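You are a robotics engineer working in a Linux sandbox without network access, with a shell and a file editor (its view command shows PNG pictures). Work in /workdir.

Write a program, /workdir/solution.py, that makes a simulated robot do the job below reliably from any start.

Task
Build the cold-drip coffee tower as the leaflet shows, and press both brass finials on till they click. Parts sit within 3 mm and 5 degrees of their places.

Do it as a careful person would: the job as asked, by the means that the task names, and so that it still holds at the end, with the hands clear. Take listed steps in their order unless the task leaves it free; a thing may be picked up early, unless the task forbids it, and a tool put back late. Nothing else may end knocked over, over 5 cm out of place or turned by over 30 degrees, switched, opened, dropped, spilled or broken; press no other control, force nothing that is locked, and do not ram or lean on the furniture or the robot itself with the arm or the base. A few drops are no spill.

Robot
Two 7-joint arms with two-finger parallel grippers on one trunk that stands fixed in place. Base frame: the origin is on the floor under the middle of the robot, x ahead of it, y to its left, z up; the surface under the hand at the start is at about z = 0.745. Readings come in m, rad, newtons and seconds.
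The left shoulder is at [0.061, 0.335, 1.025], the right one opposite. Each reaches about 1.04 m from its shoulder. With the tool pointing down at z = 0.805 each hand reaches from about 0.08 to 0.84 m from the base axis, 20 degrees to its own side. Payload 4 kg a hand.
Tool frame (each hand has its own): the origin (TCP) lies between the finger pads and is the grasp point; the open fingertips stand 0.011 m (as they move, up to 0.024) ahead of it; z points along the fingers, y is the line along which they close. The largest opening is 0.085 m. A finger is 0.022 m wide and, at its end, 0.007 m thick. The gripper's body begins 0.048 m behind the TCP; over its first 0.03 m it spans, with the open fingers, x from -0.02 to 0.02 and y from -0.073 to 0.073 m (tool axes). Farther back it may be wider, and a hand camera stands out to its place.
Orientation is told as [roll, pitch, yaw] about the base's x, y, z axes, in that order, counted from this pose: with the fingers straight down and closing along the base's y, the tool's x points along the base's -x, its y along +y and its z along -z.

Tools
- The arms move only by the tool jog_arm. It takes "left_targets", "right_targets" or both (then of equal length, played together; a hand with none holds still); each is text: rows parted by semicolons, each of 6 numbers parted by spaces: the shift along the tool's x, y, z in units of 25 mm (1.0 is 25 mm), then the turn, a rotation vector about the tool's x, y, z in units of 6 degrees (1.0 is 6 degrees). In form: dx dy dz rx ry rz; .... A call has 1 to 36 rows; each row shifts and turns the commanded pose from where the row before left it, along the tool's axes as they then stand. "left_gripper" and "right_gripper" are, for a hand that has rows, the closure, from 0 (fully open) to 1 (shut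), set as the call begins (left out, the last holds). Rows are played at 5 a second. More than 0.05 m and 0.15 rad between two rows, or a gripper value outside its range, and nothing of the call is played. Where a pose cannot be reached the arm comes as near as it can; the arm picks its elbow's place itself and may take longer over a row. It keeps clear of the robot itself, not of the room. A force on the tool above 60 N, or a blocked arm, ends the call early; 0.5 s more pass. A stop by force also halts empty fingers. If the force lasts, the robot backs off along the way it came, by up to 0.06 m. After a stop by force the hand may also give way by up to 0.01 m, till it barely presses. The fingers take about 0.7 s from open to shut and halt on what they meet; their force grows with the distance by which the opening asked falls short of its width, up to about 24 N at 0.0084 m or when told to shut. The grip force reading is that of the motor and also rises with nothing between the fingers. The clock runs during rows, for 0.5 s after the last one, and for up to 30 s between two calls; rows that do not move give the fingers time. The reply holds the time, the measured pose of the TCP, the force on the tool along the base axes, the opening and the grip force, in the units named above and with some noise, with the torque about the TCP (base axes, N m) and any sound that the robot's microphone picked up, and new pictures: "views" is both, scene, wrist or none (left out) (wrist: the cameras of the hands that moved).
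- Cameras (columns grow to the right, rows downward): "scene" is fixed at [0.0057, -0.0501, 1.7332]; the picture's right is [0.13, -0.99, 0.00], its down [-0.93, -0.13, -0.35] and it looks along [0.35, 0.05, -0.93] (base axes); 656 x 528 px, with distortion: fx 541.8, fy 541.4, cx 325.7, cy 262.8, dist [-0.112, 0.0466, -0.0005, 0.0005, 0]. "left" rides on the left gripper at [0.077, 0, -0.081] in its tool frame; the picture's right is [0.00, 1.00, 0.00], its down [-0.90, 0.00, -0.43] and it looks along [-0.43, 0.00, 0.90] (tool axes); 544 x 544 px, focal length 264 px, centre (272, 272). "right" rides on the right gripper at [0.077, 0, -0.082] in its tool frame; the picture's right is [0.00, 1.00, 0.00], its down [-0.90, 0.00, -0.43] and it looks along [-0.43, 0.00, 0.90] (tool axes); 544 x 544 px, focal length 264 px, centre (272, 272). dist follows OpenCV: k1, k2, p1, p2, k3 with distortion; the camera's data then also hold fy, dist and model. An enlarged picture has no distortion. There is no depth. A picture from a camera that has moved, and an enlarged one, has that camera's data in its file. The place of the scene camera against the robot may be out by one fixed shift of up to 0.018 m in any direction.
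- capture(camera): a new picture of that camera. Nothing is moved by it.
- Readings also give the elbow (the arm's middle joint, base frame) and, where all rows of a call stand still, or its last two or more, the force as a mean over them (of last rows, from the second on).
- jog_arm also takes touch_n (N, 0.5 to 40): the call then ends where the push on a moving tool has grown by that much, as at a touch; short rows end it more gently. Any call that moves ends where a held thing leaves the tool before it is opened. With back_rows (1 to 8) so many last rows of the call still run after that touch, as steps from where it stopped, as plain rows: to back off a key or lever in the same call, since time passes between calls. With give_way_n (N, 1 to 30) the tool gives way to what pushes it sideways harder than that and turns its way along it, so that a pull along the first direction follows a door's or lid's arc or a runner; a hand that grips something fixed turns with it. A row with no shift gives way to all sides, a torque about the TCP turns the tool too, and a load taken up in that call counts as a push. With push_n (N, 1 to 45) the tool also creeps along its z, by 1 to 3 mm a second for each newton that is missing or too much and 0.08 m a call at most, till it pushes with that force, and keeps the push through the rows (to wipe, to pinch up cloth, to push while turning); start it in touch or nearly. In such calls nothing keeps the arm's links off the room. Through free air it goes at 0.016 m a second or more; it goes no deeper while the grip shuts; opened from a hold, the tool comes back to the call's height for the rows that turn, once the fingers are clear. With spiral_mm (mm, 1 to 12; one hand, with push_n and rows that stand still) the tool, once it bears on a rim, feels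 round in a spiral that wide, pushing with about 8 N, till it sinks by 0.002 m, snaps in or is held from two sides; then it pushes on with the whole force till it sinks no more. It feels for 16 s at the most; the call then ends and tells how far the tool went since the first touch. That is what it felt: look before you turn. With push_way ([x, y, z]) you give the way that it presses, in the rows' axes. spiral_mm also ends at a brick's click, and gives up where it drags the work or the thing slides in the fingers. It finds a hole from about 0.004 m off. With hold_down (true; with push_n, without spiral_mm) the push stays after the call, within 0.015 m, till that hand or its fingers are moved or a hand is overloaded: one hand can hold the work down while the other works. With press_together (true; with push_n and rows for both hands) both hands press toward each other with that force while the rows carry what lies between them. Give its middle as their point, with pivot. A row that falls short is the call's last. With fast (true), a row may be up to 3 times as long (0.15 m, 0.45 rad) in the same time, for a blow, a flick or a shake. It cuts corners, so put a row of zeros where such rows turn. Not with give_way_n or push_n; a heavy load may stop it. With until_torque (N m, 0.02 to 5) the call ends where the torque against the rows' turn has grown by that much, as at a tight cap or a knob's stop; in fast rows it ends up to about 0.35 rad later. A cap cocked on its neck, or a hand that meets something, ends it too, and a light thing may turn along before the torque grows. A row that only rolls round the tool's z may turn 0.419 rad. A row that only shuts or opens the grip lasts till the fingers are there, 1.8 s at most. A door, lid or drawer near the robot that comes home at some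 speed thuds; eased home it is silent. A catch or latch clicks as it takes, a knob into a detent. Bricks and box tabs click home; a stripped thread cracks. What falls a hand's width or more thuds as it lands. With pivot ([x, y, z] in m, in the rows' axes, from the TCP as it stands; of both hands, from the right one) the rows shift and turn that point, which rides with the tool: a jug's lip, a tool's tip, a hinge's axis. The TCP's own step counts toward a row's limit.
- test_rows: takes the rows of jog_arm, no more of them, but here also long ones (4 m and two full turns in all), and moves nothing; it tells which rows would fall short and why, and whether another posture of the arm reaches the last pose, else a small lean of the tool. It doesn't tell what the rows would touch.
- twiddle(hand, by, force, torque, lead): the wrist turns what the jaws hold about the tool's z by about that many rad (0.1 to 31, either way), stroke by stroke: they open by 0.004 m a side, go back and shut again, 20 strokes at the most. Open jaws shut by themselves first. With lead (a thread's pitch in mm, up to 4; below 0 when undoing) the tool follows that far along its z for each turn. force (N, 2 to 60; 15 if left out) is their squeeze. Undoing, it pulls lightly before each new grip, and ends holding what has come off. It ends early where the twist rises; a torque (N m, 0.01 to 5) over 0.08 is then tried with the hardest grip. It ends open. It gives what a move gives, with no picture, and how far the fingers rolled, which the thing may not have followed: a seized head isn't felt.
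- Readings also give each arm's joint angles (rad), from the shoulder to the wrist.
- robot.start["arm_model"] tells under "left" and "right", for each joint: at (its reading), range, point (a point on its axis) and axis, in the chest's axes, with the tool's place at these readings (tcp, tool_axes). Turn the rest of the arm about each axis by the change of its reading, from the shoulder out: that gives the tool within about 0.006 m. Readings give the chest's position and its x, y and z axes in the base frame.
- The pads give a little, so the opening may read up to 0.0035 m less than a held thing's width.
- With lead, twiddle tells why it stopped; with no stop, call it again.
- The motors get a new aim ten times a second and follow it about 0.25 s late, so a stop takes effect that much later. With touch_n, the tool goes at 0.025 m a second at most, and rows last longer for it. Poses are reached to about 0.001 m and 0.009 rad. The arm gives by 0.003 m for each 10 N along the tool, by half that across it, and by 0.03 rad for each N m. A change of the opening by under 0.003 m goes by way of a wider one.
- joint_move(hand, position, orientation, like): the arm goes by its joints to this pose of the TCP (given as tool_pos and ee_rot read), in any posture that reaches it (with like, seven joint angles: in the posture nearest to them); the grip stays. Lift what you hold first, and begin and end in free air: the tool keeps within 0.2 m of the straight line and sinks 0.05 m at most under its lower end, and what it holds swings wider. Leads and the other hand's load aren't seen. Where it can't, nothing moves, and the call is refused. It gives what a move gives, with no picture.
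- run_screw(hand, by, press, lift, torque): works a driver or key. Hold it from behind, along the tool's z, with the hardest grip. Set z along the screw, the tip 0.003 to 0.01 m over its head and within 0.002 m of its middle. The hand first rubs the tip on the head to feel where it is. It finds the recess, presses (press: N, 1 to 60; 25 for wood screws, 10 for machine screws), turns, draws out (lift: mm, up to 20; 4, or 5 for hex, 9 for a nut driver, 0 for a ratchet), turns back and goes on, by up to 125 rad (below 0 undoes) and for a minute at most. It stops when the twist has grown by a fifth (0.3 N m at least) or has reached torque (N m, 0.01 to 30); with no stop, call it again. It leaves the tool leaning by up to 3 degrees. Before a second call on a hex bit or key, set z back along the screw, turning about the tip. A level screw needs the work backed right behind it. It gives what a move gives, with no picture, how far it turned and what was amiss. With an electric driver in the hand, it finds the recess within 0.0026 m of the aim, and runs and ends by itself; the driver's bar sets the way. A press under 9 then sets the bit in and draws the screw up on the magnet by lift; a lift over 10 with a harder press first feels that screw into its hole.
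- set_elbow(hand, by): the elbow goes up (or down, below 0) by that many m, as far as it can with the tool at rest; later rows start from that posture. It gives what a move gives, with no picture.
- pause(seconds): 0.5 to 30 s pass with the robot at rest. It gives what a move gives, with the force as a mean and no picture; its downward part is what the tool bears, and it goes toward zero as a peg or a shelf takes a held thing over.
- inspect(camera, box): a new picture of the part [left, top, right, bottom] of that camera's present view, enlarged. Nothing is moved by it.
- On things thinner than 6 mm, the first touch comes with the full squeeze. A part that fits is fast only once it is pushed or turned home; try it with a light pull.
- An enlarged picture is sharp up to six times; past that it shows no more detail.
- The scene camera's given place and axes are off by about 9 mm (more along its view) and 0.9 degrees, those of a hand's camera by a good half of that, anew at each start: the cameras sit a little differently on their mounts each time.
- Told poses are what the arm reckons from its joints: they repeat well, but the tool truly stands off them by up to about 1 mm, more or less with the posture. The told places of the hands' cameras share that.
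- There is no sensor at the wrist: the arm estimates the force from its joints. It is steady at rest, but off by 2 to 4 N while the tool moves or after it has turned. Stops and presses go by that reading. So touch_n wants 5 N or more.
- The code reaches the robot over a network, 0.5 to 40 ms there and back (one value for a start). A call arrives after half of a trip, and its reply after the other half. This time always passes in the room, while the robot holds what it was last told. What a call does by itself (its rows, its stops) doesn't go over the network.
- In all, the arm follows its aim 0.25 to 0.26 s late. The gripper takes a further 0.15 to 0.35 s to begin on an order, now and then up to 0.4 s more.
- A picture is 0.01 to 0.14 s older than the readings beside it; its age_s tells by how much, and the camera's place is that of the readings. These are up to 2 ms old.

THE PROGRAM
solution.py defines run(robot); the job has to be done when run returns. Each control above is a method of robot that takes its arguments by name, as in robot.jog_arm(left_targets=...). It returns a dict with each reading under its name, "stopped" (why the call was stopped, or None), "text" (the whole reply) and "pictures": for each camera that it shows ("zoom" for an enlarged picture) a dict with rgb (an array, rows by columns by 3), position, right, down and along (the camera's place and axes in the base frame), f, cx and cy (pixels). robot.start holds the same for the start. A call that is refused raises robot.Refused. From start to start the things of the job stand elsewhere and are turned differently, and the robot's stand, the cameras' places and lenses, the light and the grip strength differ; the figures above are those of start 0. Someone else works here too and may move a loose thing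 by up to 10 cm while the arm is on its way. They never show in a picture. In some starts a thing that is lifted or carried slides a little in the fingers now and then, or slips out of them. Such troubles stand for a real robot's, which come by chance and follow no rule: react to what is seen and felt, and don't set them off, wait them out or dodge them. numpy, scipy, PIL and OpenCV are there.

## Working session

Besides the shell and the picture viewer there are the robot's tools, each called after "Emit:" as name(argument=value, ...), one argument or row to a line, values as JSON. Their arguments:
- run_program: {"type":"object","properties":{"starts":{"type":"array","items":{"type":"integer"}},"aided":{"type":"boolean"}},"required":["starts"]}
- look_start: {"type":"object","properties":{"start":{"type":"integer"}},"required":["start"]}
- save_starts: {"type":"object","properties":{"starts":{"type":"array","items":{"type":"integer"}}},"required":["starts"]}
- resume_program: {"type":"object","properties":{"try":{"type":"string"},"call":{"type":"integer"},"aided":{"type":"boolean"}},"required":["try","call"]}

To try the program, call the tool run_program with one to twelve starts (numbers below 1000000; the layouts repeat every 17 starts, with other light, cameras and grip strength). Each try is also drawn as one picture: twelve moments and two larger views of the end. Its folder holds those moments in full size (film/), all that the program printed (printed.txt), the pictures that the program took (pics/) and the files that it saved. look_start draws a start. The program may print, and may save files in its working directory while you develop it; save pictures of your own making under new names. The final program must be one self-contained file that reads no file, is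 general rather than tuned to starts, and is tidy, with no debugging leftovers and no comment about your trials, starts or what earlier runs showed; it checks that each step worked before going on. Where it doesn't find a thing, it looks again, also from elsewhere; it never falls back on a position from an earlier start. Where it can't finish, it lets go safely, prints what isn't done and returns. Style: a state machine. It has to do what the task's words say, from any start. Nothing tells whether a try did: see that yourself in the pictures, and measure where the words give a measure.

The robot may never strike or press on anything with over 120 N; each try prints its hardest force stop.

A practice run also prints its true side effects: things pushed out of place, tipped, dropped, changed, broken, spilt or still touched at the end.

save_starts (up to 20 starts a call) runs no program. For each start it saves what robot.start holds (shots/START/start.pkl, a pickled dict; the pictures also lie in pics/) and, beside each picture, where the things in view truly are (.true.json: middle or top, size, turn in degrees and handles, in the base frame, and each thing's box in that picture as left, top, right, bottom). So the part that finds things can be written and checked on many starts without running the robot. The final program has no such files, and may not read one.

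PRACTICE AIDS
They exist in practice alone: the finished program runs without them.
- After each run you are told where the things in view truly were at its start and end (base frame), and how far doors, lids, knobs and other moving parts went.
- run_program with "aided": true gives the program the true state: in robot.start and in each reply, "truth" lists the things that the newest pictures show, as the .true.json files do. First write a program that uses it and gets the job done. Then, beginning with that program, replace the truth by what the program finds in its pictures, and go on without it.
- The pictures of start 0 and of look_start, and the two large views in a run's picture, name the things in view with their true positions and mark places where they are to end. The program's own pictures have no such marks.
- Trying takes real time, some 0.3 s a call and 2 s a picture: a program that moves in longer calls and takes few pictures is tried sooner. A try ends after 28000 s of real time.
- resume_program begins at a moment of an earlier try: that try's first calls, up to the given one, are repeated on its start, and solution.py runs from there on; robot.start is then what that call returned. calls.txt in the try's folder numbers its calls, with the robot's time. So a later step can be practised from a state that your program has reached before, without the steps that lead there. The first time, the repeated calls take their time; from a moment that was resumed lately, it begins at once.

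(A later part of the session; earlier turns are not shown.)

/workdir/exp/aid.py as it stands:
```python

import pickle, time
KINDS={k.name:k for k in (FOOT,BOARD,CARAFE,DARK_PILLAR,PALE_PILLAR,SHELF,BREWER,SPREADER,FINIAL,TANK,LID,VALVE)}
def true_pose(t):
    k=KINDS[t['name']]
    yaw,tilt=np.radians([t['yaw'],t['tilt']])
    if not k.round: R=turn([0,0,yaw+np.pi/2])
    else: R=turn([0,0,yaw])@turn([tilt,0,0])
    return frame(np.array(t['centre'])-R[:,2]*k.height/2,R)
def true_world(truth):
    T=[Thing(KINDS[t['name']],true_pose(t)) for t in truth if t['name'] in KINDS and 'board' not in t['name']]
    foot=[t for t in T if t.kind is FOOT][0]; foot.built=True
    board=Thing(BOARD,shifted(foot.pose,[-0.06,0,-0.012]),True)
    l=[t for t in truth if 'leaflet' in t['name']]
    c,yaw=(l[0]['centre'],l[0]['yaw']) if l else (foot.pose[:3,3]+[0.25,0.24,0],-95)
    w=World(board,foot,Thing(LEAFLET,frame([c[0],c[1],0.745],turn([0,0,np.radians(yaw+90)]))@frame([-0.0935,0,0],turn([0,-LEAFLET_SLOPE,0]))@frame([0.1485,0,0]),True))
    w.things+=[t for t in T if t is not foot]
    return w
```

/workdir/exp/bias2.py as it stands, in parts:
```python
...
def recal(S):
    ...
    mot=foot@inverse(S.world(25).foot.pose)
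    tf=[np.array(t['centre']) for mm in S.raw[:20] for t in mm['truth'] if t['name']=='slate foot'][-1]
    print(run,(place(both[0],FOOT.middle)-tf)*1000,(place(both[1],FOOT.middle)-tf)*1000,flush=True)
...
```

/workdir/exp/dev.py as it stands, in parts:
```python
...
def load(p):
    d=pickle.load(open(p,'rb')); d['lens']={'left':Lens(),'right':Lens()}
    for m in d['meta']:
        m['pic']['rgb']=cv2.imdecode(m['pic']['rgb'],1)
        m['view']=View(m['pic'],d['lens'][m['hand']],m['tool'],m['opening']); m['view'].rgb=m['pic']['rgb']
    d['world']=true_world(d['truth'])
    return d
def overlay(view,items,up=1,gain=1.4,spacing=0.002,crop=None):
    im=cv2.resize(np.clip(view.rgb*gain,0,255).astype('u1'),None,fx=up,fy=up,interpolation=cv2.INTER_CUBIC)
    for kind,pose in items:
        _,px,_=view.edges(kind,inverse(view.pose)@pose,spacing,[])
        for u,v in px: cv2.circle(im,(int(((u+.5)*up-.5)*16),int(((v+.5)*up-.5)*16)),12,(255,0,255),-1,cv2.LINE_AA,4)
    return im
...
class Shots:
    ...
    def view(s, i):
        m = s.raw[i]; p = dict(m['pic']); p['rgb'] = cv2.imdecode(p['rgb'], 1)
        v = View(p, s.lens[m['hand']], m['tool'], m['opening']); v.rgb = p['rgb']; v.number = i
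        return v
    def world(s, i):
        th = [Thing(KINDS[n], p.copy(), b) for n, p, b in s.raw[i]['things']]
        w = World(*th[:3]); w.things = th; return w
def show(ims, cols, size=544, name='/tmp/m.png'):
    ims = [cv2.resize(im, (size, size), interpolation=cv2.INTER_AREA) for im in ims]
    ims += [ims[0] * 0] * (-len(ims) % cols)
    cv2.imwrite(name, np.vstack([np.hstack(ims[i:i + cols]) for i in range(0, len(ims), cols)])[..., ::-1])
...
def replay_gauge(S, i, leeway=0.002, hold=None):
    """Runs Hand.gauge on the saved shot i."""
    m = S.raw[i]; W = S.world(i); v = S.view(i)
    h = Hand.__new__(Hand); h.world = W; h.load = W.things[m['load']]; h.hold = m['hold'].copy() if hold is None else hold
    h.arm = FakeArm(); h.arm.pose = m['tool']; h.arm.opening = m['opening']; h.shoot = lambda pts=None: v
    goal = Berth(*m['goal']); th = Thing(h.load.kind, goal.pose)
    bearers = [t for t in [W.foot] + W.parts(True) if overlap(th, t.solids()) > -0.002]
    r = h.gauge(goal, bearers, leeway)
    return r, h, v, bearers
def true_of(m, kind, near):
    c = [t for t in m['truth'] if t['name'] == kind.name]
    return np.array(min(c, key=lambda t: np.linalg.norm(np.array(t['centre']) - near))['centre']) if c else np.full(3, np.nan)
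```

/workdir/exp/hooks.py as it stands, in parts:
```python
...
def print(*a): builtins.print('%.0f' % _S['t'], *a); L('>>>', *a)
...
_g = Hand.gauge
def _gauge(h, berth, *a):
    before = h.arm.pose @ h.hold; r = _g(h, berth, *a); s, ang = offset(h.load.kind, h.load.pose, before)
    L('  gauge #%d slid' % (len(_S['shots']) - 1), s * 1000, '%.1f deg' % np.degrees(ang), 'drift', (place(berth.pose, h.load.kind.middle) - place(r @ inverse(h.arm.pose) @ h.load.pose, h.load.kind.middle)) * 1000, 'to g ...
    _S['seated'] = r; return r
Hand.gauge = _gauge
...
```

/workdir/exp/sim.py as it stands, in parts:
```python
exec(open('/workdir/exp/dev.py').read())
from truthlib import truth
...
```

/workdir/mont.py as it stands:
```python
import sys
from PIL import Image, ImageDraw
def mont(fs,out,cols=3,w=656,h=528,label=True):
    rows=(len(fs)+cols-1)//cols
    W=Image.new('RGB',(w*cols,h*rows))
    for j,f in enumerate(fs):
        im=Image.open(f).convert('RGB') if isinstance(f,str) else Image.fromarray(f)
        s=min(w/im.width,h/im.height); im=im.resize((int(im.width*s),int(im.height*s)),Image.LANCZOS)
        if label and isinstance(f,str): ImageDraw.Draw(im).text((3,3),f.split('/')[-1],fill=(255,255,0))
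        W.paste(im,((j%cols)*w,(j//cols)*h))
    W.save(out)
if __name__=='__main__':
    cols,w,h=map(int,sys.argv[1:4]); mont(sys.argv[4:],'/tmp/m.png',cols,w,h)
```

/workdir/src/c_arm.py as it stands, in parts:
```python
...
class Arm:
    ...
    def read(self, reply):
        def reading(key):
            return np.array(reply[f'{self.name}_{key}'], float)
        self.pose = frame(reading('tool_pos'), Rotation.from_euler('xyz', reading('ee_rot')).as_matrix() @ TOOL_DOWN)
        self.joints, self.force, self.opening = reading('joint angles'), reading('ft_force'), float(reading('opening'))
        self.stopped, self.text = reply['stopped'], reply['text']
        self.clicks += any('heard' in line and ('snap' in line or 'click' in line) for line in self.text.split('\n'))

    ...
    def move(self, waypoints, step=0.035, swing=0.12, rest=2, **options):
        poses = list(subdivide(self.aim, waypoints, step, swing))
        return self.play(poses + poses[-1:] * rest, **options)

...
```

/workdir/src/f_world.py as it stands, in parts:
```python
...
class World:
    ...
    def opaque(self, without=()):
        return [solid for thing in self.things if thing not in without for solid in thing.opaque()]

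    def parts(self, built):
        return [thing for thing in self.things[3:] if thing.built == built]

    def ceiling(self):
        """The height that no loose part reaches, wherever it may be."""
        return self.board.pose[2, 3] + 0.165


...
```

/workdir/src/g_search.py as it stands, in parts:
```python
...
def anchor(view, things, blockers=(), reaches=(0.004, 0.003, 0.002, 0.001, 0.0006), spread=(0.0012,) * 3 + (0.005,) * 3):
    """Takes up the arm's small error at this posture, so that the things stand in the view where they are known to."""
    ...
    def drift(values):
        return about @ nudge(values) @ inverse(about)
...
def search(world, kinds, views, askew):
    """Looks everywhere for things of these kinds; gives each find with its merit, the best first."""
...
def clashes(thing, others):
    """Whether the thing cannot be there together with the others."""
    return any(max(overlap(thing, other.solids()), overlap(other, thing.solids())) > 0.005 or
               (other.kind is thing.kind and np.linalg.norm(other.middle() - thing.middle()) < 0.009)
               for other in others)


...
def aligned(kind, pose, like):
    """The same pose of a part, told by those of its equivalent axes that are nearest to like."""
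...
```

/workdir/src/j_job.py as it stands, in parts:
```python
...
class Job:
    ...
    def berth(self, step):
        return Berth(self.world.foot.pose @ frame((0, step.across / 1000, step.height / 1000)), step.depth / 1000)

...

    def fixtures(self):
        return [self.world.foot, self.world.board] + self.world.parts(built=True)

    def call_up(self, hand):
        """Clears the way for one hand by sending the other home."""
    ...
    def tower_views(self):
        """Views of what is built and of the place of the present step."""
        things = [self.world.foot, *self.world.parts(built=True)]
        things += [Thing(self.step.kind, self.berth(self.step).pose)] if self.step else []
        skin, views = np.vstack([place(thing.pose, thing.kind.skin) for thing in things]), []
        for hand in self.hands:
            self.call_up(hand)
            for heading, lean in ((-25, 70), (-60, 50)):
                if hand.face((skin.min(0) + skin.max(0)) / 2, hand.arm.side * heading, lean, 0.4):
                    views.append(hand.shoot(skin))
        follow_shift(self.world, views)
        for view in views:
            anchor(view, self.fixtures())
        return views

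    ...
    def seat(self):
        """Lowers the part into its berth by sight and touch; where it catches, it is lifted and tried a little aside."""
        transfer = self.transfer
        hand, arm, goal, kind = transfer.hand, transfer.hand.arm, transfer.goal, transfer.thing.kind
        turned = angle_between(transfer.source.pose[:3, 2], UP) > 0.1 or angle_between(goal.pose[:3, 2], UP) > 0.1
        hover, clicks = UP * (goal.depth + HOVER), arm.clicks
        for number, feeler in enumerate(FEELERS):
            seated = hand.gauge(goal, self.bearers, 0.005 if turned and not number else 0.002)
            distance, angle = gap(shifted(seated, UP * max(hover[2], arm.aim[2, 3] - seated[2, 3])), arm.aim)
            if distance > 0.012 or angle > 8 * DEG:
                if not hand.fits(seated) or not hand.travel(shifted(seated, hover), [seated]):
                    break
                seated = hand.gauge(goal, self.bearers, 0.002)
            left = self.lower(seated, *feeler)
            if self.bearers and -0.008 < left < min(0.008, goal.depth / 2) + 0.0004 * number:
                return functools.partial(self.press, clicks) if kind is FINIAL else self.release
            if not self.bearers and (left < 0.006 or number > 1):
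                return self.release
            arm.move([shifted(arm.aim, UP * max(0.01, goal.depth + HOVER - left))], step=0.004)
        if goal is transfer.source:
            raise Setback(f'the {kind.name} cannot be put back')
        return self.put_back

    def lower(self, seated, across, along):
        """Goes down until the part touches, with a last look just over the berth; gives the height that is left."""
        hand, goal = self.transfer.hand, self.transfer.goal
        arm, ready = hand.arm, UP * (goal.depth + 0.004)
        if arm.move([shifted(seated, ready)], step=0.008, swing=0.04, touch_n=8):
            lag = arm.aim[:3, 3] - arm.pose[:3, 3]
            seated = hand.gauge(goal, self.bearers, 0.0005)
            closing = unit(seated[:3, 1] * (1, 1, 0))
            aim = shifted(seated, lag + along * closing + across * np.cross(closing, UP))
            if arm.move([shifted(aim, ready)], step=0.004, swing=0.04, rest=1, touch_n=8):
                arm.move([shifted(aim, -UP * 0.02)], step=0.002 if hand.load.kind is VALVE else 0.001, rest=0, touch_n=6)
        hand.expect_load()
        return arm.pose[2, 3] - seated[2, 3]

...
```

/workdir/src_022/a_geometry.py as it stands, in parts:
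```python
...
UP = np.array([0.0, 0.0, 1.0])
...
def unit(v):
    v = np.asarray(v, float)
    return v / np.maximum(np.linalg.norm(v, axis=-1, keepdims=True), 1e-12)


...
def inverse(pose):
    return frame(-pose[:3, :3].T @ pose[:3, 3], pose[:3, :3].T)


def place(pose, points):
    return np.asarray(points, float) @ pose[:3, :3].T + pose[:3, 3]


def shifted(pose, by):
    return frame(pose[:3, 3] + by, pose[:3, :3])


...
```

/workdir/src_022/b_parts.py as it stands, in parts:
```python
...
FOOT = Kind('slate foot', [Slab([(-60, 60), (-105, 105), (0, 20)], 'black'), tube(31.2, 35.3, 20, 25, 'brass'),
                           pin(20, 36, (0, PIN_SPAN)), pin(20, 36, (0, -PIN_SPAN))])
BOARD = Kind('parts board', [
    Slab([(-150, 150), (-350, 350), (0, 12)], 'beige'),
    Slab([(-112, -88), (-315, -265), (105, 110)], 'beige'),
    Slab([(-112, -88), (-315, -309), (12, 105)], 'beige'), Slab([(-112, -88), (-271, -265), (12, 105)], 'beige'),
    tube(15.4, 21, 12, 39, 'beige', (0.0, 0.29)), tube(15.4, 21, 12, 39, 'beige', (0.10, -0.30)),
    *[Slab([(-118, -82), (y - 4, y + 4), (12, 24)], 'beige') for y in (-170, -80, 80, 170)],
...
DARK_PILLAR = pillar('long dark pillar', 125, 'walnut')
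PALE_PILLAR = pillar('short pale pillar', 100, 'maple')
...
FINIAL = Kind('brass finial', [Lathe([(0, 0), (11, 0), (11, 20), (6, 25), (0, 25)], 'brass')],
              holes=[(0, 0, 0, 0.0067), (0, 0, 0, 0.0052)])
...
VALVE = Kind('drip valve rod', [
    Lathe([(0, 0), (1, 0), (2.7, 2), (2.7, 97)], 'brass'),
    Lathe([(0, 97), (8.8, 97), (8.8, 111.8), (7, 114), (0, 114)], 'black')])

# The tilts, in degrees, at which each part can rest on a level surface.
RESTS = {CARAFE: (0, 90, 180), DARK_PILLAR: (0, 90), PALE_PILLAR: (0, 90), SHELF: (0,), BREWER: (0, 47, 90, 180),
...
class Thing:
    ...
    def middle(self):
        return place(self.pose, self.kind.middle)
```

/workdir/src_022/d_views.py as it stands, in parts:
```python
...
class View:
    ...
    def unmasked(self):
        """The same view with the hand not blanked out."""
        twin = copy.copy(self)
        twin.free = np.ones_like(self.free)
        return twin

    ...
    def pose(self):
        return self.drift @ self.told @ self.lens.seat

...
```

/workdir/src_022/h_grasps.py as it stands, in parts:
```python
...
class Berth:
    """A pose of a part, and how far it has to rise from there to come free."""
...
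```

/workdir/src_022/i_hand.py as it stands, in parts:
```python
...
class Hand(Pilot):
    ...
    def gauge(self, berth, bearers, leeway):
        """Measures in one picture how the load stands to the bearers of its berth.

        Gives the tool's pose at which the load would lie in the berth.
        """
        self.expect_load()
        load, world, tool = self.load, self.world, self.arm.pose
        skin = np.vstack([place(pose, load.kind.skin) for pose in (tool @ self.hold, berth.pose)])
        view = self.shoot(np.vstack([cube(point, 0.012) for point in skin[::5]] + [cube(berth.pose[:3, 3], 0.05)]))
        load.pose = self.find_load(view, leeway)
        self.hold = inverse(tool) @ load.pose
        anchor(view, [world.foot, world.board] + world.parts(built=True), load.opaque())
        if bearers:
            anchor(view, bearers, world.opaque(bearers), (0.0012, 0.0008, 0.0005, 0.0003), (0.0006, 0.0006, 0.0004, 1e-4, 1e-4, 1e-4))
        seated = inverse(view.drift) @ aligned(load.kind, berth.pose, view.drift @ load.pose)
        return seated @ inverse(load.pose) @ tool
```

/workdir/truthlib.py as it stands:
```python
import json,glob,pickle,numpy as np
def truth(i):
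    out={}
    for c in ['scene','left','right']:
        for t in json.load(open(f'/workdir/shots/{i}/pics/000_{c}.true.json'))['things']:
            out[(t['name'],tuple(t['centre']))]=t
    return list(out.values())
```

```bash
cd /workdir; cat > exp/bias3.py <<'E'
src=open('/workdir/exp/bias2.py').read().split('rows=[]')[0]
exec(src)
rows=[]
for run in sys.argv[3:]:
    S=Shots(run); foot,both=recal(S)
    mot=foot@inverse(S.world(25).foot.pose)
    for m in S.raw[20:]:
        if m['things']: m['things']=[(n,mot@p if b or j<2 else p,b) for j,(n,p,b) in enumerate(m['things'])]
        if m['goal']: m['goal']=(mot@m['goal'][0],m['goal'][1])
    for i,m in enumerate(S.raw[:-1]):
        if m['state']!='seat' or S.raw[i+1]['state']!='check' or m['goal'][0][2,3]<0.77: continue
        feet=[np.array(t['centre']) for mm in S.raw[:i+1] for t in mm['truth'] if t['name']=='slate foot']
        r,h,v,b=replay_gauge(S,i,0.002); k=h.load.kind; W=h.world; load=h.load; berth=Berth(*m['goal']); tool=m['tool']
        goal=place(m['goal'][0],k.middle); tg=goal-W.foot.middle()+feet[-1]
        tl=true_of(m,k,h.load.middle()); fin=true_of(S.raw[i+1],k,goal); bl=load.middle()
        def err(view):
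            seated=inverse(view.drift)@aligned(k,berth.pose,view.drift@load.pose)
            return (place(seated,k.middle)-bl+tl-tg)[:2]*1000
        out=dict(B=err(v),fin=(fin-tg)[:2]*1000)
        built=W.parts(True); firm=[t for t in built if t.kind in(DARK_PILLAR,PALE_PILLAR,FINIAL)]
        for name,things in dict(all=[W.foot,W.board]+built,firm=[W.foot,W.board]+firm,dark=[W.foot,W.board]+[t for t in firm if t.kind is DARK_PILLAR],none=[]).items():
            u=S.view(i)
            if things: anchor(u,things,W.opaque(things+[W.leaflet]))
            out[name]=err(u)
        z=tool[:3,2]; a=unit(z*(1,1,0)+0.01*tool[:3,0]*(1,1,0))[:2]
        rows.append(dict(kind=k.name,run=run,hand=m['hand'],ahead=a,lean=np.degrees(np.arccos(-z[2])),i=i,z=berth.pose[2,3],**out))
    print(run,flush=True)
pickle.dump(rows,open(sys.argv[1],'wb'))
E
export OMP_NUM_THREADS=1
(timeout 560 python3 exp/bias3.py /tmp/r1 0,0 020_start18 020_start19 020_start20 020_start22 021_start25 021_start27 021_start28 021_start81 022_start23 >/tmp/o1 2>&1 &
timeout 560 python3 exp/bias3.py /tmp/r2 0,0 022_start43 022_start64 022_start67 023_start29 023_start32 023_start34 023_start36 023_start37 023_start38 >/tmp/o2 2>&1; wait); tail -3 /tmp/o1 /tmp/o2
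cat > exp/bias3_show.py <<'E'
import pickle,numpy as np
np.set_printoptions(precision=1,suppress=True)
R=pickle.load(open('/tmp/r1','rb'))+pickle.load(open('/tmp/r2','rb'))
R=[r for r in R if np.isfinite(r['B']).all() and np.abs(r['B']).max()<8]
keys=[k for k in R[0] if k not in('kind','run','hand','ahead','lean','i','z')]
for key in sorted(set((round(r['z'],2),r['kind']) for r in R)):
    X=[r for r in R if (round(r['z'],2),r['kind'])==key]
    F=np.array([[r['ahead'],[-r['ahead'][1],r['ahead'][0]]] for r in X])
    print('%-14s'%key[1][-14:],'%2d'%len(X),end=' ')
    for n in keys:
        e=np.array([r[n] for r in X]); l=np.einsum('nij,nj->ni',F,e)
        print(n,'%+.1f%+.1f'%tuple(np.nanmean(l,0)),'rms%.1f'%np.sqrt(np.nanmean((e**2).sum(1))),end=' | ')
    print()
E
python3 exp/bias3_show.py
```

```text
carafe         18 B +0.4+0.1 rms1.3 | fin +0.3+0.0 rms0.9 | all +0.4+0.0 rms1.3 | firm +0.4+0.0 rms1.3 | dark +0.4+0.0 rms1.3 | none +1.2+0.2 rms2.3 | 
ng dark pillar 36 B +0.3+0.1 rms0.9 | fin -0.0+0.1 rms0.2 | all +0.3+0.0 rms1.0 | firm +0.2+0.1 rms1.0 | dark +0.2+0.1 rms1.0 | none +0.3-0.0 rms1.8 | 
 brew cylinder 20 B -0.3+0.1 rms1.9 | fin +0.6+0.4 rms1.6 | all -0.4+0.0 rms1.9 | firm -0.4-0.1 rms2.0 | dark -0.4-0.1 rms2.0 | none -0.4+0.0 rms2.6 | 
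tower shelf    18 B -0.2-0.2 rms0.9 | fin -0.2-0.3 rms0.9 | all -0.2-0.2 rms0.9 | firm -0.2-0.2 rms0.9 | dark -0.2-0.2 rms0.9 | none -0.4-0.2 rms1.2 | 
rt pale pillar 36 B +0.3-0.3 rms1.2 | fin +0.1-0.2 rms0.7 | all +0.5-0.4 rms1.3 | firm +0.2-0.2 rms1.0 | dark +0.2-0.1 rms1.0 | none +0.3-0.1 rms1.0 | 
drip spreader   8 B +1.2+0.2 rms1.6 | fin +1.1+0.0 rms1.4 | all +1.0+0.1 rms1.4 | firm +0.7-0.0 rms1.2 | dark +0.7-0.0 rms1.2 | none +0.2+0.4 rms1.2 | 
drip spreader  10 B +1.1+0.1 rms1.6 | fin +1.1-0.0 rms1.7 | all +0.9-0.1 rms1.3 | firm +0.7-0.1 rms1.0 | dark +0.7-0.1 rms1.0 | none +0.7+0.0 rms1.1 | 
all water tank 18 B +0.5-0.4 rms1.3 | fin +0.8-0.5 rms1.6 | all +0.5-0.3 rms1.2 | firm +0.6-0.2 rms1.2 | dark +0.5-0.1 rms1.2 | none +0.5-0.2 rms1.2 | 
tower shelf    18 B +0.0+0.2 rms0.9 | fin +0.1+0.1 rms1.2 | all -0.0+0.2 rms0.9 | firm -0.0+0.2 rms0.9 | dark -0.0+0.2 rms0.9 | none -0.3+0.1 rms1.0 | 
brass finial   36 B -0.0-0.3 rms1.4 | fin +0.0-0.2 rms0.7 | all -0.1-0.2 rms1.5 | firm -0.2-0.1 rms1.7 | dark -0.2-0.1 rms1.7 | none -0.2-0.1 rms1.8 | 
drip valve rod 18 B +1.0-0.6 rms2.0 | fin +0.4-0.4 rms1.9 | all +0.9-0.5 rms1.9 | firm -0.1-0.0 rms1.6 | dark -0.1-0.1 rms1.6 | none -0.3-0.4 rms1.8 | 
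tank lid       18 B +1.1-0.3 rms1.7 | fin +1.3-0.2 rms1.8 | all +1.0-0.2 rms1.5 | firm +0.5+0.1 rms1.0 | dark +0.4-0.0 rms1.1 | none +0.5-0.0 rms1.1 | tail: option used in invalid context -- 3
```

```bash
cd /workdir; cat > /tmp/t.py <<'E'
exec(open('/workdir/exp/dev.py').read())
S=Shots('023_start29'); ims=[]
for i in (30,31,39,64):
    r,h,v,b=replay_gauge(S,i,0.002 if i==30 else 0.0005)
    m=S.raw[i]; print(i,m['tool'][:3,3]*1000,'load bottom',h.load.pose[:3,3]*1000,'axis',h.load.pose[:3,2]*1000,[ (t['centre'],t['tilt'],t['yaw'],t['foot_top_z']) for t in m['truth'] if t['name']==h.load.kind.name and t['centre'][2]>0.86])
    u=S.view(i); im=overlay(u.unmasked(),[(h.load.kind,h.load.pose)],2,1.8,0.004)
    ims.append(im)
show(ims,2,700)
E
OMP_NUM_THREADS=1 python3 /tmp/t.py
```

```text
30 [493.4 156.2 939. ] load bottom [495.32 149.1  856.12] axis [ -7.46  20.21 999.77] [([0.495, 0.151, 0.932], 0, 150.0, [0.856, 1.007])]
31 [492.8 156.7 880.1] load bottom [493.44 151.25 797.51] axis [  9.4   -2.09 999.95] [([0.494, 0.152, 0.873], 2, 150.0, [0.797, 0.949])]
39 [494.3 154.  878.5] load bottom [494.79 150.5  797.6 ] axis [   1.58   -2.34 1000.  ] [([0.495, 0.15, 0.871], 0, 150.0, [0.796, 0.947])]
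64 [494.6 155.6 914.7] load bottom [494.79 151.89 797.1 ] axis [ -2.07  -3.87 999.99] [([0.495, 0.151, 0.872], 0, 120.0, [0.797, 0.948])]
```

View /tmp/m.png

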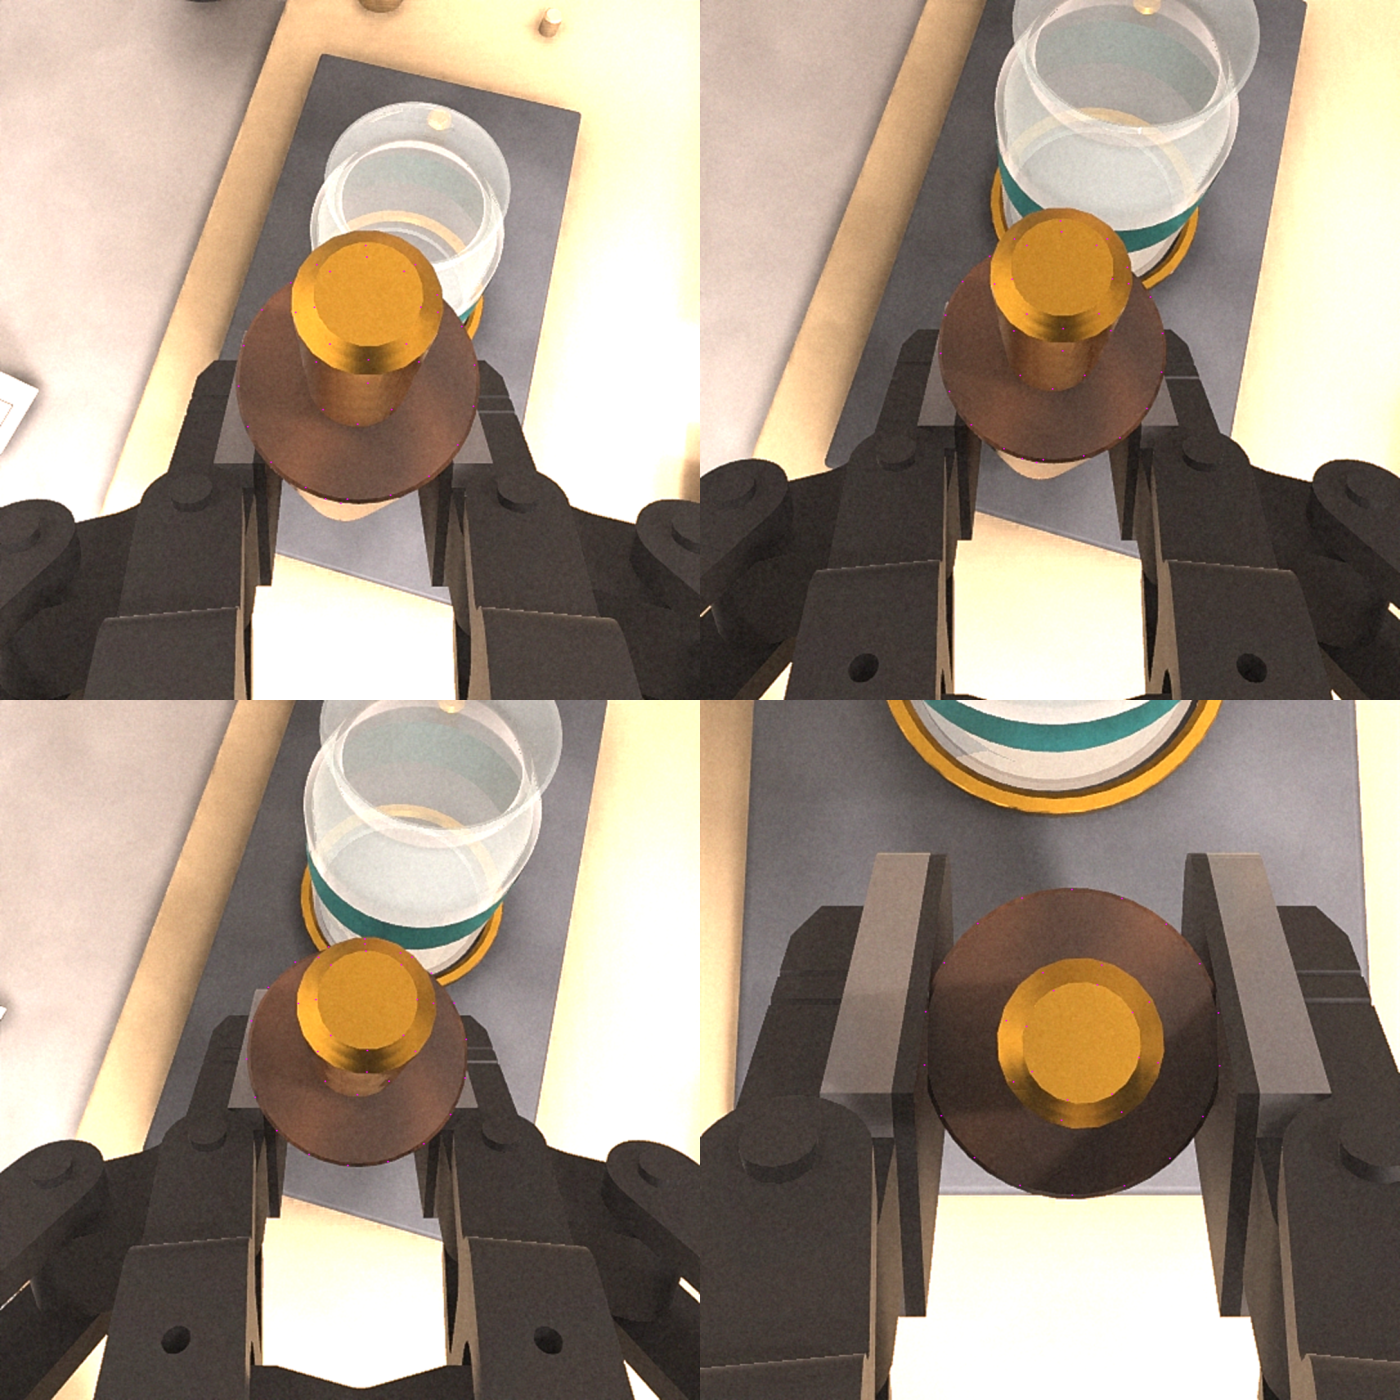

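```bash
cd /workdir; python3 - <<'E'
import glob,re,collections,numpy as np
st=collections.defaultdict(list)
for f in sorted(glob.glob('runs/02[0-3]*/log.txt')):
    cur=None
    for l in open(f):
        w=l.split()
        if len(w)>2 and w[1]=='PLAN':
            m=re.search(r'PLAN (\d+) (.*?) \[.*\((\S+), (\w+)\).*bearers (\d)',l); cur=[m.group(2),float(m.group(3)),f.split('/')[1],0,[]]
            if m.group(5)!='0': st[m.group(2)].append(cur)
        if len(w)>2 and w[1]=='down' and cur: cur[3]+=1
        if len(w)>2 and w[1]=='gauge' and cur: cur[4].append(float(re.search(r'([\d.]+) deg',l).group(1)))
for k,v in st.items():
    v=[c for c in v if c[3]]
    print(k,len(v),[(c[2],c[1],c[3],c[4][0]) for c in v if c[3]>1])
    if 'pillar' in k:
        for lean in sorted(set(c[1] for c in v)): print('   ',lean,[c[4][0] for c in v if c[1]==lean])
E
```

```text
carafe 23 [('022_start32', 60.0, 9, 0.2), ('022_start32', 67.5, 9, 0.2)]
long dark pillar 41 [('020_start18', 52.5, 2, 0.5), ('021_start28', 52.5, 2, 0.2), ('023_start29', 45.0, 9, 1.4)]
    30.0 [0.3, 0.2, 0.3, 0.2, 0.2]
    37.5 [0.1, 0.2, 0.3, 0.1, 0.1, 0.1, 0.3, 0.1]
    45.0 [0.5, 0.0, 0.4, 0.3, 0.3, 0.3, 0.9, 0.1, 0.7, 1.4, 0.2, 0.3, 0.2]
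    52.5 [0.5, 0.3, 0.3, 0.3, 0.2, 0.2, 0.2, 0.2, 0.1, 0.3, 4.5, 0.6, 0.2, 0.4]
    60.0 [0.2]
tower shelf 40 [('020_start18', 15.0, 2, 1.3), ('022_start32', 15.0, 2, 0.2), ('022_start43', 7.5, 3, 0.1), ('023_start36', 15.0, 2, 0.4)]
short brew cylinder 22 [('023_start36', 45.0, 4, 0.2)]
drip spreader 20 []
short pale pillar 40 []
    15.0 [0.8, 0.9]
    37.5 [0.2, 0.3, 0.3, 0.2, 0.3]
    45.0 [0.3, 0.2, 0.3, 0.1, 0.1, 0.1, 0.1, 0.4, 0.2, 0.3, 0.2, 0.0, 0.2, 0.3, 0.4, 0.4, 0.0, 0.3, 0.5, 0.2, 0.4]
    52.5 [0.7, 0.5, 0.4, 0.4, 0.1, 0.4, 0.4, 3.8, 0.2, 0.4, 0.3, 0.4]
brass finial 41 [('022_start43', 97.5, 2, 0.7)]
tall water tank 18 []
tank lid 18 []
drip valve rod 18 [('021_start28', 45.0, 5, 1.3)]
```

```bash
cd /workdir; cp -r src src_023; python3 - <<'E'
import re
def sub(f,a,b,n=1):
    s=open(f).read(); assert s.count(a)==n,(f,a,s.count(a)); open(f,'w').write(s.replace(a,b))
f='src/i_hand.py'
sub(f,'''        Gives the tool's pose at which the load would lie in the berth.
        """''','''        Gives the tool's pose at which the load would lie in the berth. As the bearers may stand a little off within
        their own play, also gives the level shift from there to the load's proper place over the foot.
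        """''')
sub(f,'''        anchor(view, [world.foot, world.board] + world.parts(built=True), load.opaque())
        if bearers:
            anchor(view, bearers, world.opaque(bearers), (0.0012, 0.0008, 0.0005, 0.0003), (0.0006, 0.0006, 0.0004, 1e-4, 1e-4, 1e-4))
        seated = inverse(view.drift) @ aligned(load.kind, berth.pose, view.drift @ load.pose)
        return seated @ inverse(load.pose) @ tool
''','''
        def seated():
            return inverse(view.drift) @ aligned(load.kind, berth.pose, view.drift @ load.pose) @ inverse(self.hold)
        firm = [thing for thing in world.fixtures() if thing.kind in FIRM]
        anchor(view, firm, world.opaque([world.leaflet, *firm]))
        proper, view.drift = seated(), np.eye(4)
        anchor(view, world.fixtures(), load.opaque())
        if bearers:
            anchor(view, bearers, world.opaque(bearers), (0.0012, 0.0008, 0.0005, 0.0003),
                   (0.0006, 0.0006, 0.0004, 1e-4, 1e-4, 1e-4))
        return seated(), (proper - seated())[:3, 3] * (1, 1, 0)
''')
sub('src/b_parts.py','''# The tilts, in degrees''','''# The kinds that stand in the tower with next to no play, and the play of the others.
FIRM = (BOARD, FOOT, DARK_PILLAR, PALE_PILLAR, FINIAL)
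PLAY = 0.0012
# The tilts, in degrees''')
sub('src/f_world.py','''    def ceiling(self):''','''    def fixtures(self):
        return [self.foot, self.board] + self.parts(built=True)

    def ceiling(self):''')
f='src/j_job.py'
sub(f,'''    def fixtures(self):
        return [self.world.foot, self.world.board] + self.world.parts(built=True)

''','')
s=open(f).read().replace('self.fixtures()','self.world.fixtures()'); open(f,'w').write(s)
sub(f,'''anchor(wide, self.world.fixtures(), world.opaque(self.world.fixtures()))''','''anchor(wide, world.fixtures(), world.opaque(world.fixtures()))''')
sub(f,'''for other in self.world.fixtures() if other is not thing]''','''for other in world.fixtures() if other is not thing]''')
sub(f,'''            seated = hand.gauge(goal, self.bearers, 0.005 if''','''            seated, _ = hand.gauge(goal, self.bearers, 0.005 if''')
sub(f,'''                seated = hand.gauge(goal, self.bearers, 0.002)''','''                seated, _ = hand.gauge(goal, self.bearers, 0.002)''')
sub(f,'''        """Goes down until the part touches, with a last look just over the berth; gives the height that is left."""''',
'''        """Goes down until the part touches, with a last look just over the berth; gives the height that is left.

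        A part with play in its hole is moved toward its proper place once it has entered.
        """''')
sub(f,'''            seated = hand.gauge(goal, self.bearers, 0.0005)
''','''            seated, trim = hand.gauge(goal, self.bearers, 0.0005)
            trim = unit(trim) * min(np.linalg.norm(trim), PLAY if self.bearers and kind not in FIRM else 0)
''')
sub(f,'''        hand, goal = self.transfer.hand, self.transfer.goal
        arm, ready''','''        hand, goal, kind = self.transfer.hand, self.transfer.goal, self.transfer.thing.kind
        arm, ready''')
sub(f,'''                arm.move([shifted(aim, -UP * 0.02)], step=0.002 if hand.load.kind is VALVE else 0.001, rest=0, touch_n=6)
''','''                entered = UP * min(goal.depth / 2 + 0.001, 0.008)
                way = [shifted(aim, entered), shifted(aim, trim + entered / 2), shifted(aim, trim - UP * 0.02)]
                arm.move(way, step=0.002 if kind is VALVE else 0.001, rest=0, touch_n=6)
''')
sub('src/g_search.py','''               (other.kind is thing.kind and np.linalg.norm(other.middle() - thing.middle()) < 0.009)
''','''               np.linalg.norm(other.middle() - thing.middle()) < (0.009 if other.kind is thing.kind else 0.017)
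''')
s=open('exp/hooks.py').read()
s=s.replace("r = _g(h, berth, *a); s, ang","r, trim = _g(h, berth, *a); s, ang").replace("'to go', (r","'trim', trim[:2] * 1000, 'to go', (r").replace("_S['seated'] = r; return r","_S['seated'] = r; return r, trim")
open('exp/hooks.py','w').write(s)
s=open('exp/dev.py').read().replace("r = h.gauge(goal, bearers, leeway)","r, h.trim = h.gauge(goal, bearers, leeway)"); open('exp/dev.py','w').write(s)
E
grep -n "gauge" exp/sim.py | head; awk 'length>120 {print FILENAME": "FNR": "length}' src/*.py | wc -l
```

```text
38:Hand.gauge=lambda s,b,be,l:aligned(s.load.kind,b.pose,s.arm.pose@s.hold)@inverse(s.hold)
58
```

```bash
cd /workdir; sed -i 's/^Hand.gauge=lambda s,b,be,l:aligned(s.load.kind,b.pose,s.arm.pose@s.hold)@inverse(s.hold)$/Hand.gauge=lambda s,b,be,l:(aligned(s.load.kind,b.pose,s.arm.pose@s.hold)@inverse(s.hold),np.zeros(3))/' exp/sim.py; awk 'length>120 {print FILENAME":"FNR": "$0}' src/*.py | sed 's/^src\///'; python3 -m pyflakes --version; python3 -m pycodestyle --version; python3 -m black --version; python3 --version
```

```text
b_parts.py:85: LEAFLET = Kind('leaflet', [Slab([(-148.5, 160), (-210, 210), (0, 2)], 'grey'), Slab([(-133, -66), (-196, -85), (0, 3)], 'black'),
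b_parts.py:94:              holes=[(0, y, z, r) for z in (0, 0.010) for y, r in ((0, 0.0154), (PIN_SPAN, 0.0057), (-PIN_SPAN, 0.0057))])
b_parts.py:122: STOCK = ([(DARK_PILLAR, (0.105, y, 0.012)) for y in (0.16, 0.22)] + [(PALE_PILLAR, (0.105, y, 0.012)) for y in (-0.16, -0.22)] +
b_parts.py:136:          Step(BREWER, 0, 131, 24), Step(SPREADER, 0, 198, 6), Step(PALE_PILLAR, 75, 155, 16), Step(PALE_PILLAR, -75, 155, 16),
c_arm.py:26:             y, z = (1 - share) * np.array([side * (half + 0.009), tip - 0.046]) + share * np.array([side * 0.013, -0.088])
e_detect.py:58:         widened = np.maximum(widened, share * cv2.dilate(layer, cv2.getStructuringElement(cv2.MORPH_ELLIPSE, (size, size))))
e_detect.py:68:         return cv2.warpAffine(layer, np.array([[1, 0, x], [0, 1, y]]), layer.shape[1::-1], borderMode=cv2.BORDER_REPLICATE)
e_detect.py:76:         excess = np.maximum(slope - np.minimum(moved(slope, 3 * x, 3 * y), moved(slope, -3 * x, -3 * y)) - view.noise, 0)
e_detect.py:92:                 cv2.fillConvexPoly(shown, cv2.convexHull(view.project(place(thing.pose, thing.kind.skin)).clip(-3e3, 3e3).astype(np.int32)), 0)
e_detect.py:122:     """Edge marks, their directions, colour marks and their layers, about the middle, for views every 10 degrees off the axis."""
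e_detect.py:162:         weights = np.r_[np.full(directions.shape[1], 0.65 / directions.shape[1]), np.full(COLOUR_MARKS, 0.35 / COLOUR_MARKS)]
e_detect.py:163:         sums = values.reshape(-1, 2 * len(weights)).astype(np.float32) @ np.kron(weights[:, None], np.eye(2)).astype(np.float32)
e_detect.py:205:                 np.r_[np.broadcast_to(shift, 3), np.broadcast_to(swing, 3)], stages, blockers) for stages in (reaches, reaches[-2:])]
e_detect.py:211:     """How well the views bear out a thing: the shares of its edges and colours that show, and the edge length in view."""
e_detect.py:220:         return self.edges - 0.36 - 0.2 * (1 - self.colours) - 0.4 * max(0.0, 0.6 - self.colours) - max(0.0, 0.4 - self.exposure)
f_world.py:216:             onward, sweep = self.unwinding(self.arm.chain.follow(self.arm.joints[None], way[:, None])[0][-1, 0], solids, spheres)
g_search.py:11:     return np.array([(a, b, 0.0) for a in np.arange(x[0], x[1] + 1e-6, step) for b in np.arange(y[0], y[1] + 1e-6, step)])
g_search.py:50:     """Finds from views of the foot how the camera is turned about the fingers; gives the foot's pose as they show it."""
g_search.py:57:                           [0.01, 0.01, 0.0005, 1e-4, 1e-4, 0.03] + [0.008] * 3, (0.012, 0.008, 0.005, 0.003, 0.002, 0.001))
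g_search.py:60:     shown = [(view, np.rint(pixels[view.shows(pixels)]).astype(int)) for view in views for pixels in [view.project(points)]]
g_search.py:65: def anchor(view, things, blockers=(), reaches=(0.004, 0.003, 0.002, 0.001, 0.0006), spread=(0.0012,) * 3 + (0.005,) * 3):
g_search.py:80:     aboard = [thing for thing in world.parts(built=False) if ground(world, thing.middle()[None])[0] > world.board.pose[2, 3]]
g_search.py:83:         refit(seen, views, blockers, (0.03, 0.03, 0.0002), (1e-4, 1e-4, 0.05), (0.02, 0.012, 0.008, 0.005, 0.003, 0.002))
g_search.py:106:     tiles += [place(thing.pose, grid((0, 0), (-2 * TILE, 2 * TILE), TILE) + UP * 0.02) for thing in world.things if thing.kind is SHELF]
g_search.py:111:     """The likeliest poses at which a part of this kind rests in one of the tiles; if askew, also propped up on one side."""
g_search.py:113:     for tilt in {rest + lean for rest in RESTS[kind] for lean in ((-18, 0, 18) if askew else (0,)) if 0 <= rest + lean <= 180}:
g_search.py:192:     return posed(kind, place(pose, kind.middle), max((axes @ half for half in halves), key=lambda a: np.trace(a.T @ like[:3, :3])))
g_search.py:211:     """The nearest pose at which the thing rests on a level, as the views would see it; None if it can only lean there."""
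g_search.py:238:     inner, outer = (np.vstack([ring(finial.middle()[:2], radius, finial.middle()[2] + 0.012, 0.001)[0] for radius in radii])
g_search.py:243:             unevenness += [view.image[(*np.rint(view.project(points)).astype(int).T[::-1], 0)].std() for points in (inner, outer)]
g_search.py:250:     contours = cv2.findContours(cv2.morphologyEx(brass, cv2.MORPH_CLOSE, np.ones((7, 7))), cv2.RETR_EXTERNAL, cv2.CHAIN_APPROX_SIMPLE)[0]
g_search.py:278:         entries = [(merit - 0.01, rival) for rival in rivals for merit in [settle(world, rival, views, thing)] if merit > 0]
h_grasps.py:15: WAISTS = {CARAFE: Waist(60, 20, 66, 48, 55), DARK_PILLAR: Waist(24, 30, 125, 85, 55), PALE_PILLAR: Waist(24, 25, 100, 65, 55),
h_grasps.py:38:     heights = np.arange(waist.low - 4, waist.high + 5, 2) if span < 25 else np.linspace(waist.low + 12, waist.high - 12, 5)
h_grasps.py:48:                         4 * max(0, 1 - len(touched) / 2 / min(span, 22)) + (0.017 - depth) * (120 if span >= 25 else 40))
h_grasps.py:126:         costs = costs + 0.003 / room + 0.02 / np.maximum(clearance(self.solids, carried(tools, body), body[:, 3], 0.04), 0.004)
h_grasps.py:181:         if len(spots) < count and room[index] > thing.kind.extent + 0.015 and all(np.linalg.norm(points[index] - spot) > 0.1 for spot in spots):
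h_grasps.py:198:                 first = onward and cheapest_transfer([(start, site if start.pilot is hand else Site(start.pilot, thing, berth))
i_hand.py:22:             corners = self.whole.pixels(place(inverse(self.arm.pose @ self.mount @ self.lens.seat), points)).clip(0, size)
i_hand.py:57:         wishes = sorted((abs(aside) / 60 + abs(slant - lean) / 15 + farther / 0.06, heading + aside, slant, distance + farther)
i_hand.py:58:                         for aside, slant, farther in itertools.product(range(-165, 181, 15), range(0, 81, 10), (0, 0.04, 0.09, 0.15)))
i_hand.py:63:         clear = ((centres[..., 2] - spheres[:, 3]).min(1) > self.world.ceiling() + 0.01) & (clearance(solids, centres, spheres[:, 3]) > 0.02)
i_hand.py:116:             tries += [(score - 0.18, pose) for score, pose, _ in (attempt(start, 0.004, 0.003) for start in starts[:16])]
j_job.py:60:                 for target, heading, lean, distance in stops if hand.face(target, hand.arm.side * heading, lean, distance)]
j_job.py:65:             stops = [(place(self.world.board.pose, (x, hand.arm.side * y, 0.015)), *wish) for x, y, *wish in TABLE_VIEWS[turn_number]]
j_job.py:92:         later = [solid for other in STEPS[STEPS.index(step) + 1:] if other in self.done for solid in self.done[other].solids()]
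j_job.py:134:         """Checks the loose parts against the views and looks for those that are not accounted for; gives weak finds too."""
j_job.py:141:             if kind in self.missing() and all(np.linalg.norm(thing.middle() - other.middle()) > 0.02 for other in world.things):
j_job.py:174:             arm.move([shifted(arm.home, 0.04 * min(self.setbacks, 3) * np.array([(-1) ** self.setbacks, -arm.side, 1]))])
j_job.py:190:             refit(world.leaflet, first + views + own, (), (0.03, 0.03, 0.001), (0.001, 0.001, 0.2), (0.02, 0.012, 0.008, 0.005, 0.003))
j_job.py:199:         refit(world.board, views, world.foot.opaque(), (0.01, 0.01, 0.0002), (1e-4, 1e-4, 0.03), (0.008, 0.005, 0.003, 0.002, 0.001))
j_job.py:262:             if other is not thing and np.linalg.norm(other.middle() - thing.middle()) < 0.3 and not stays(world, other, [wide]):
j_job.py:278:         return max(np.linalg.norm(shift[:2]) / 0.005, abs(shift[2]) / 0.002, angle / (6 * DEG)) < max(1, self.attempts[self.step] / 3)
j_job.py:310:         if not arm.move([shifted(take, UP * (transfer.source.depth + HOVER))], step=0.012) or not hand.holds(thing.kind):
j_job.py:315:         """Carries the part to a place over its berth, with room to sag if it can; if there is no way, it is put back."""
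j_job.py:318:         if not hand.travel(shifted(over, UP * SAG), [transfer.leave], by_home=False) and not hand.travel(over, [transfer.leave]):
j_job.py:334:         """Lowers the part into its berth by sight and touch; where it catches, it is lifted and tried a little aside."""
j_job.py:446:             print('The tower is built and both finials clicked.' if self.verified else 'The tower is built, but not checked.')
Python 3.13.15
python3.13: No module named pyflakes
python3.13: No module named pycodestyle
python3.13: No module named black
```

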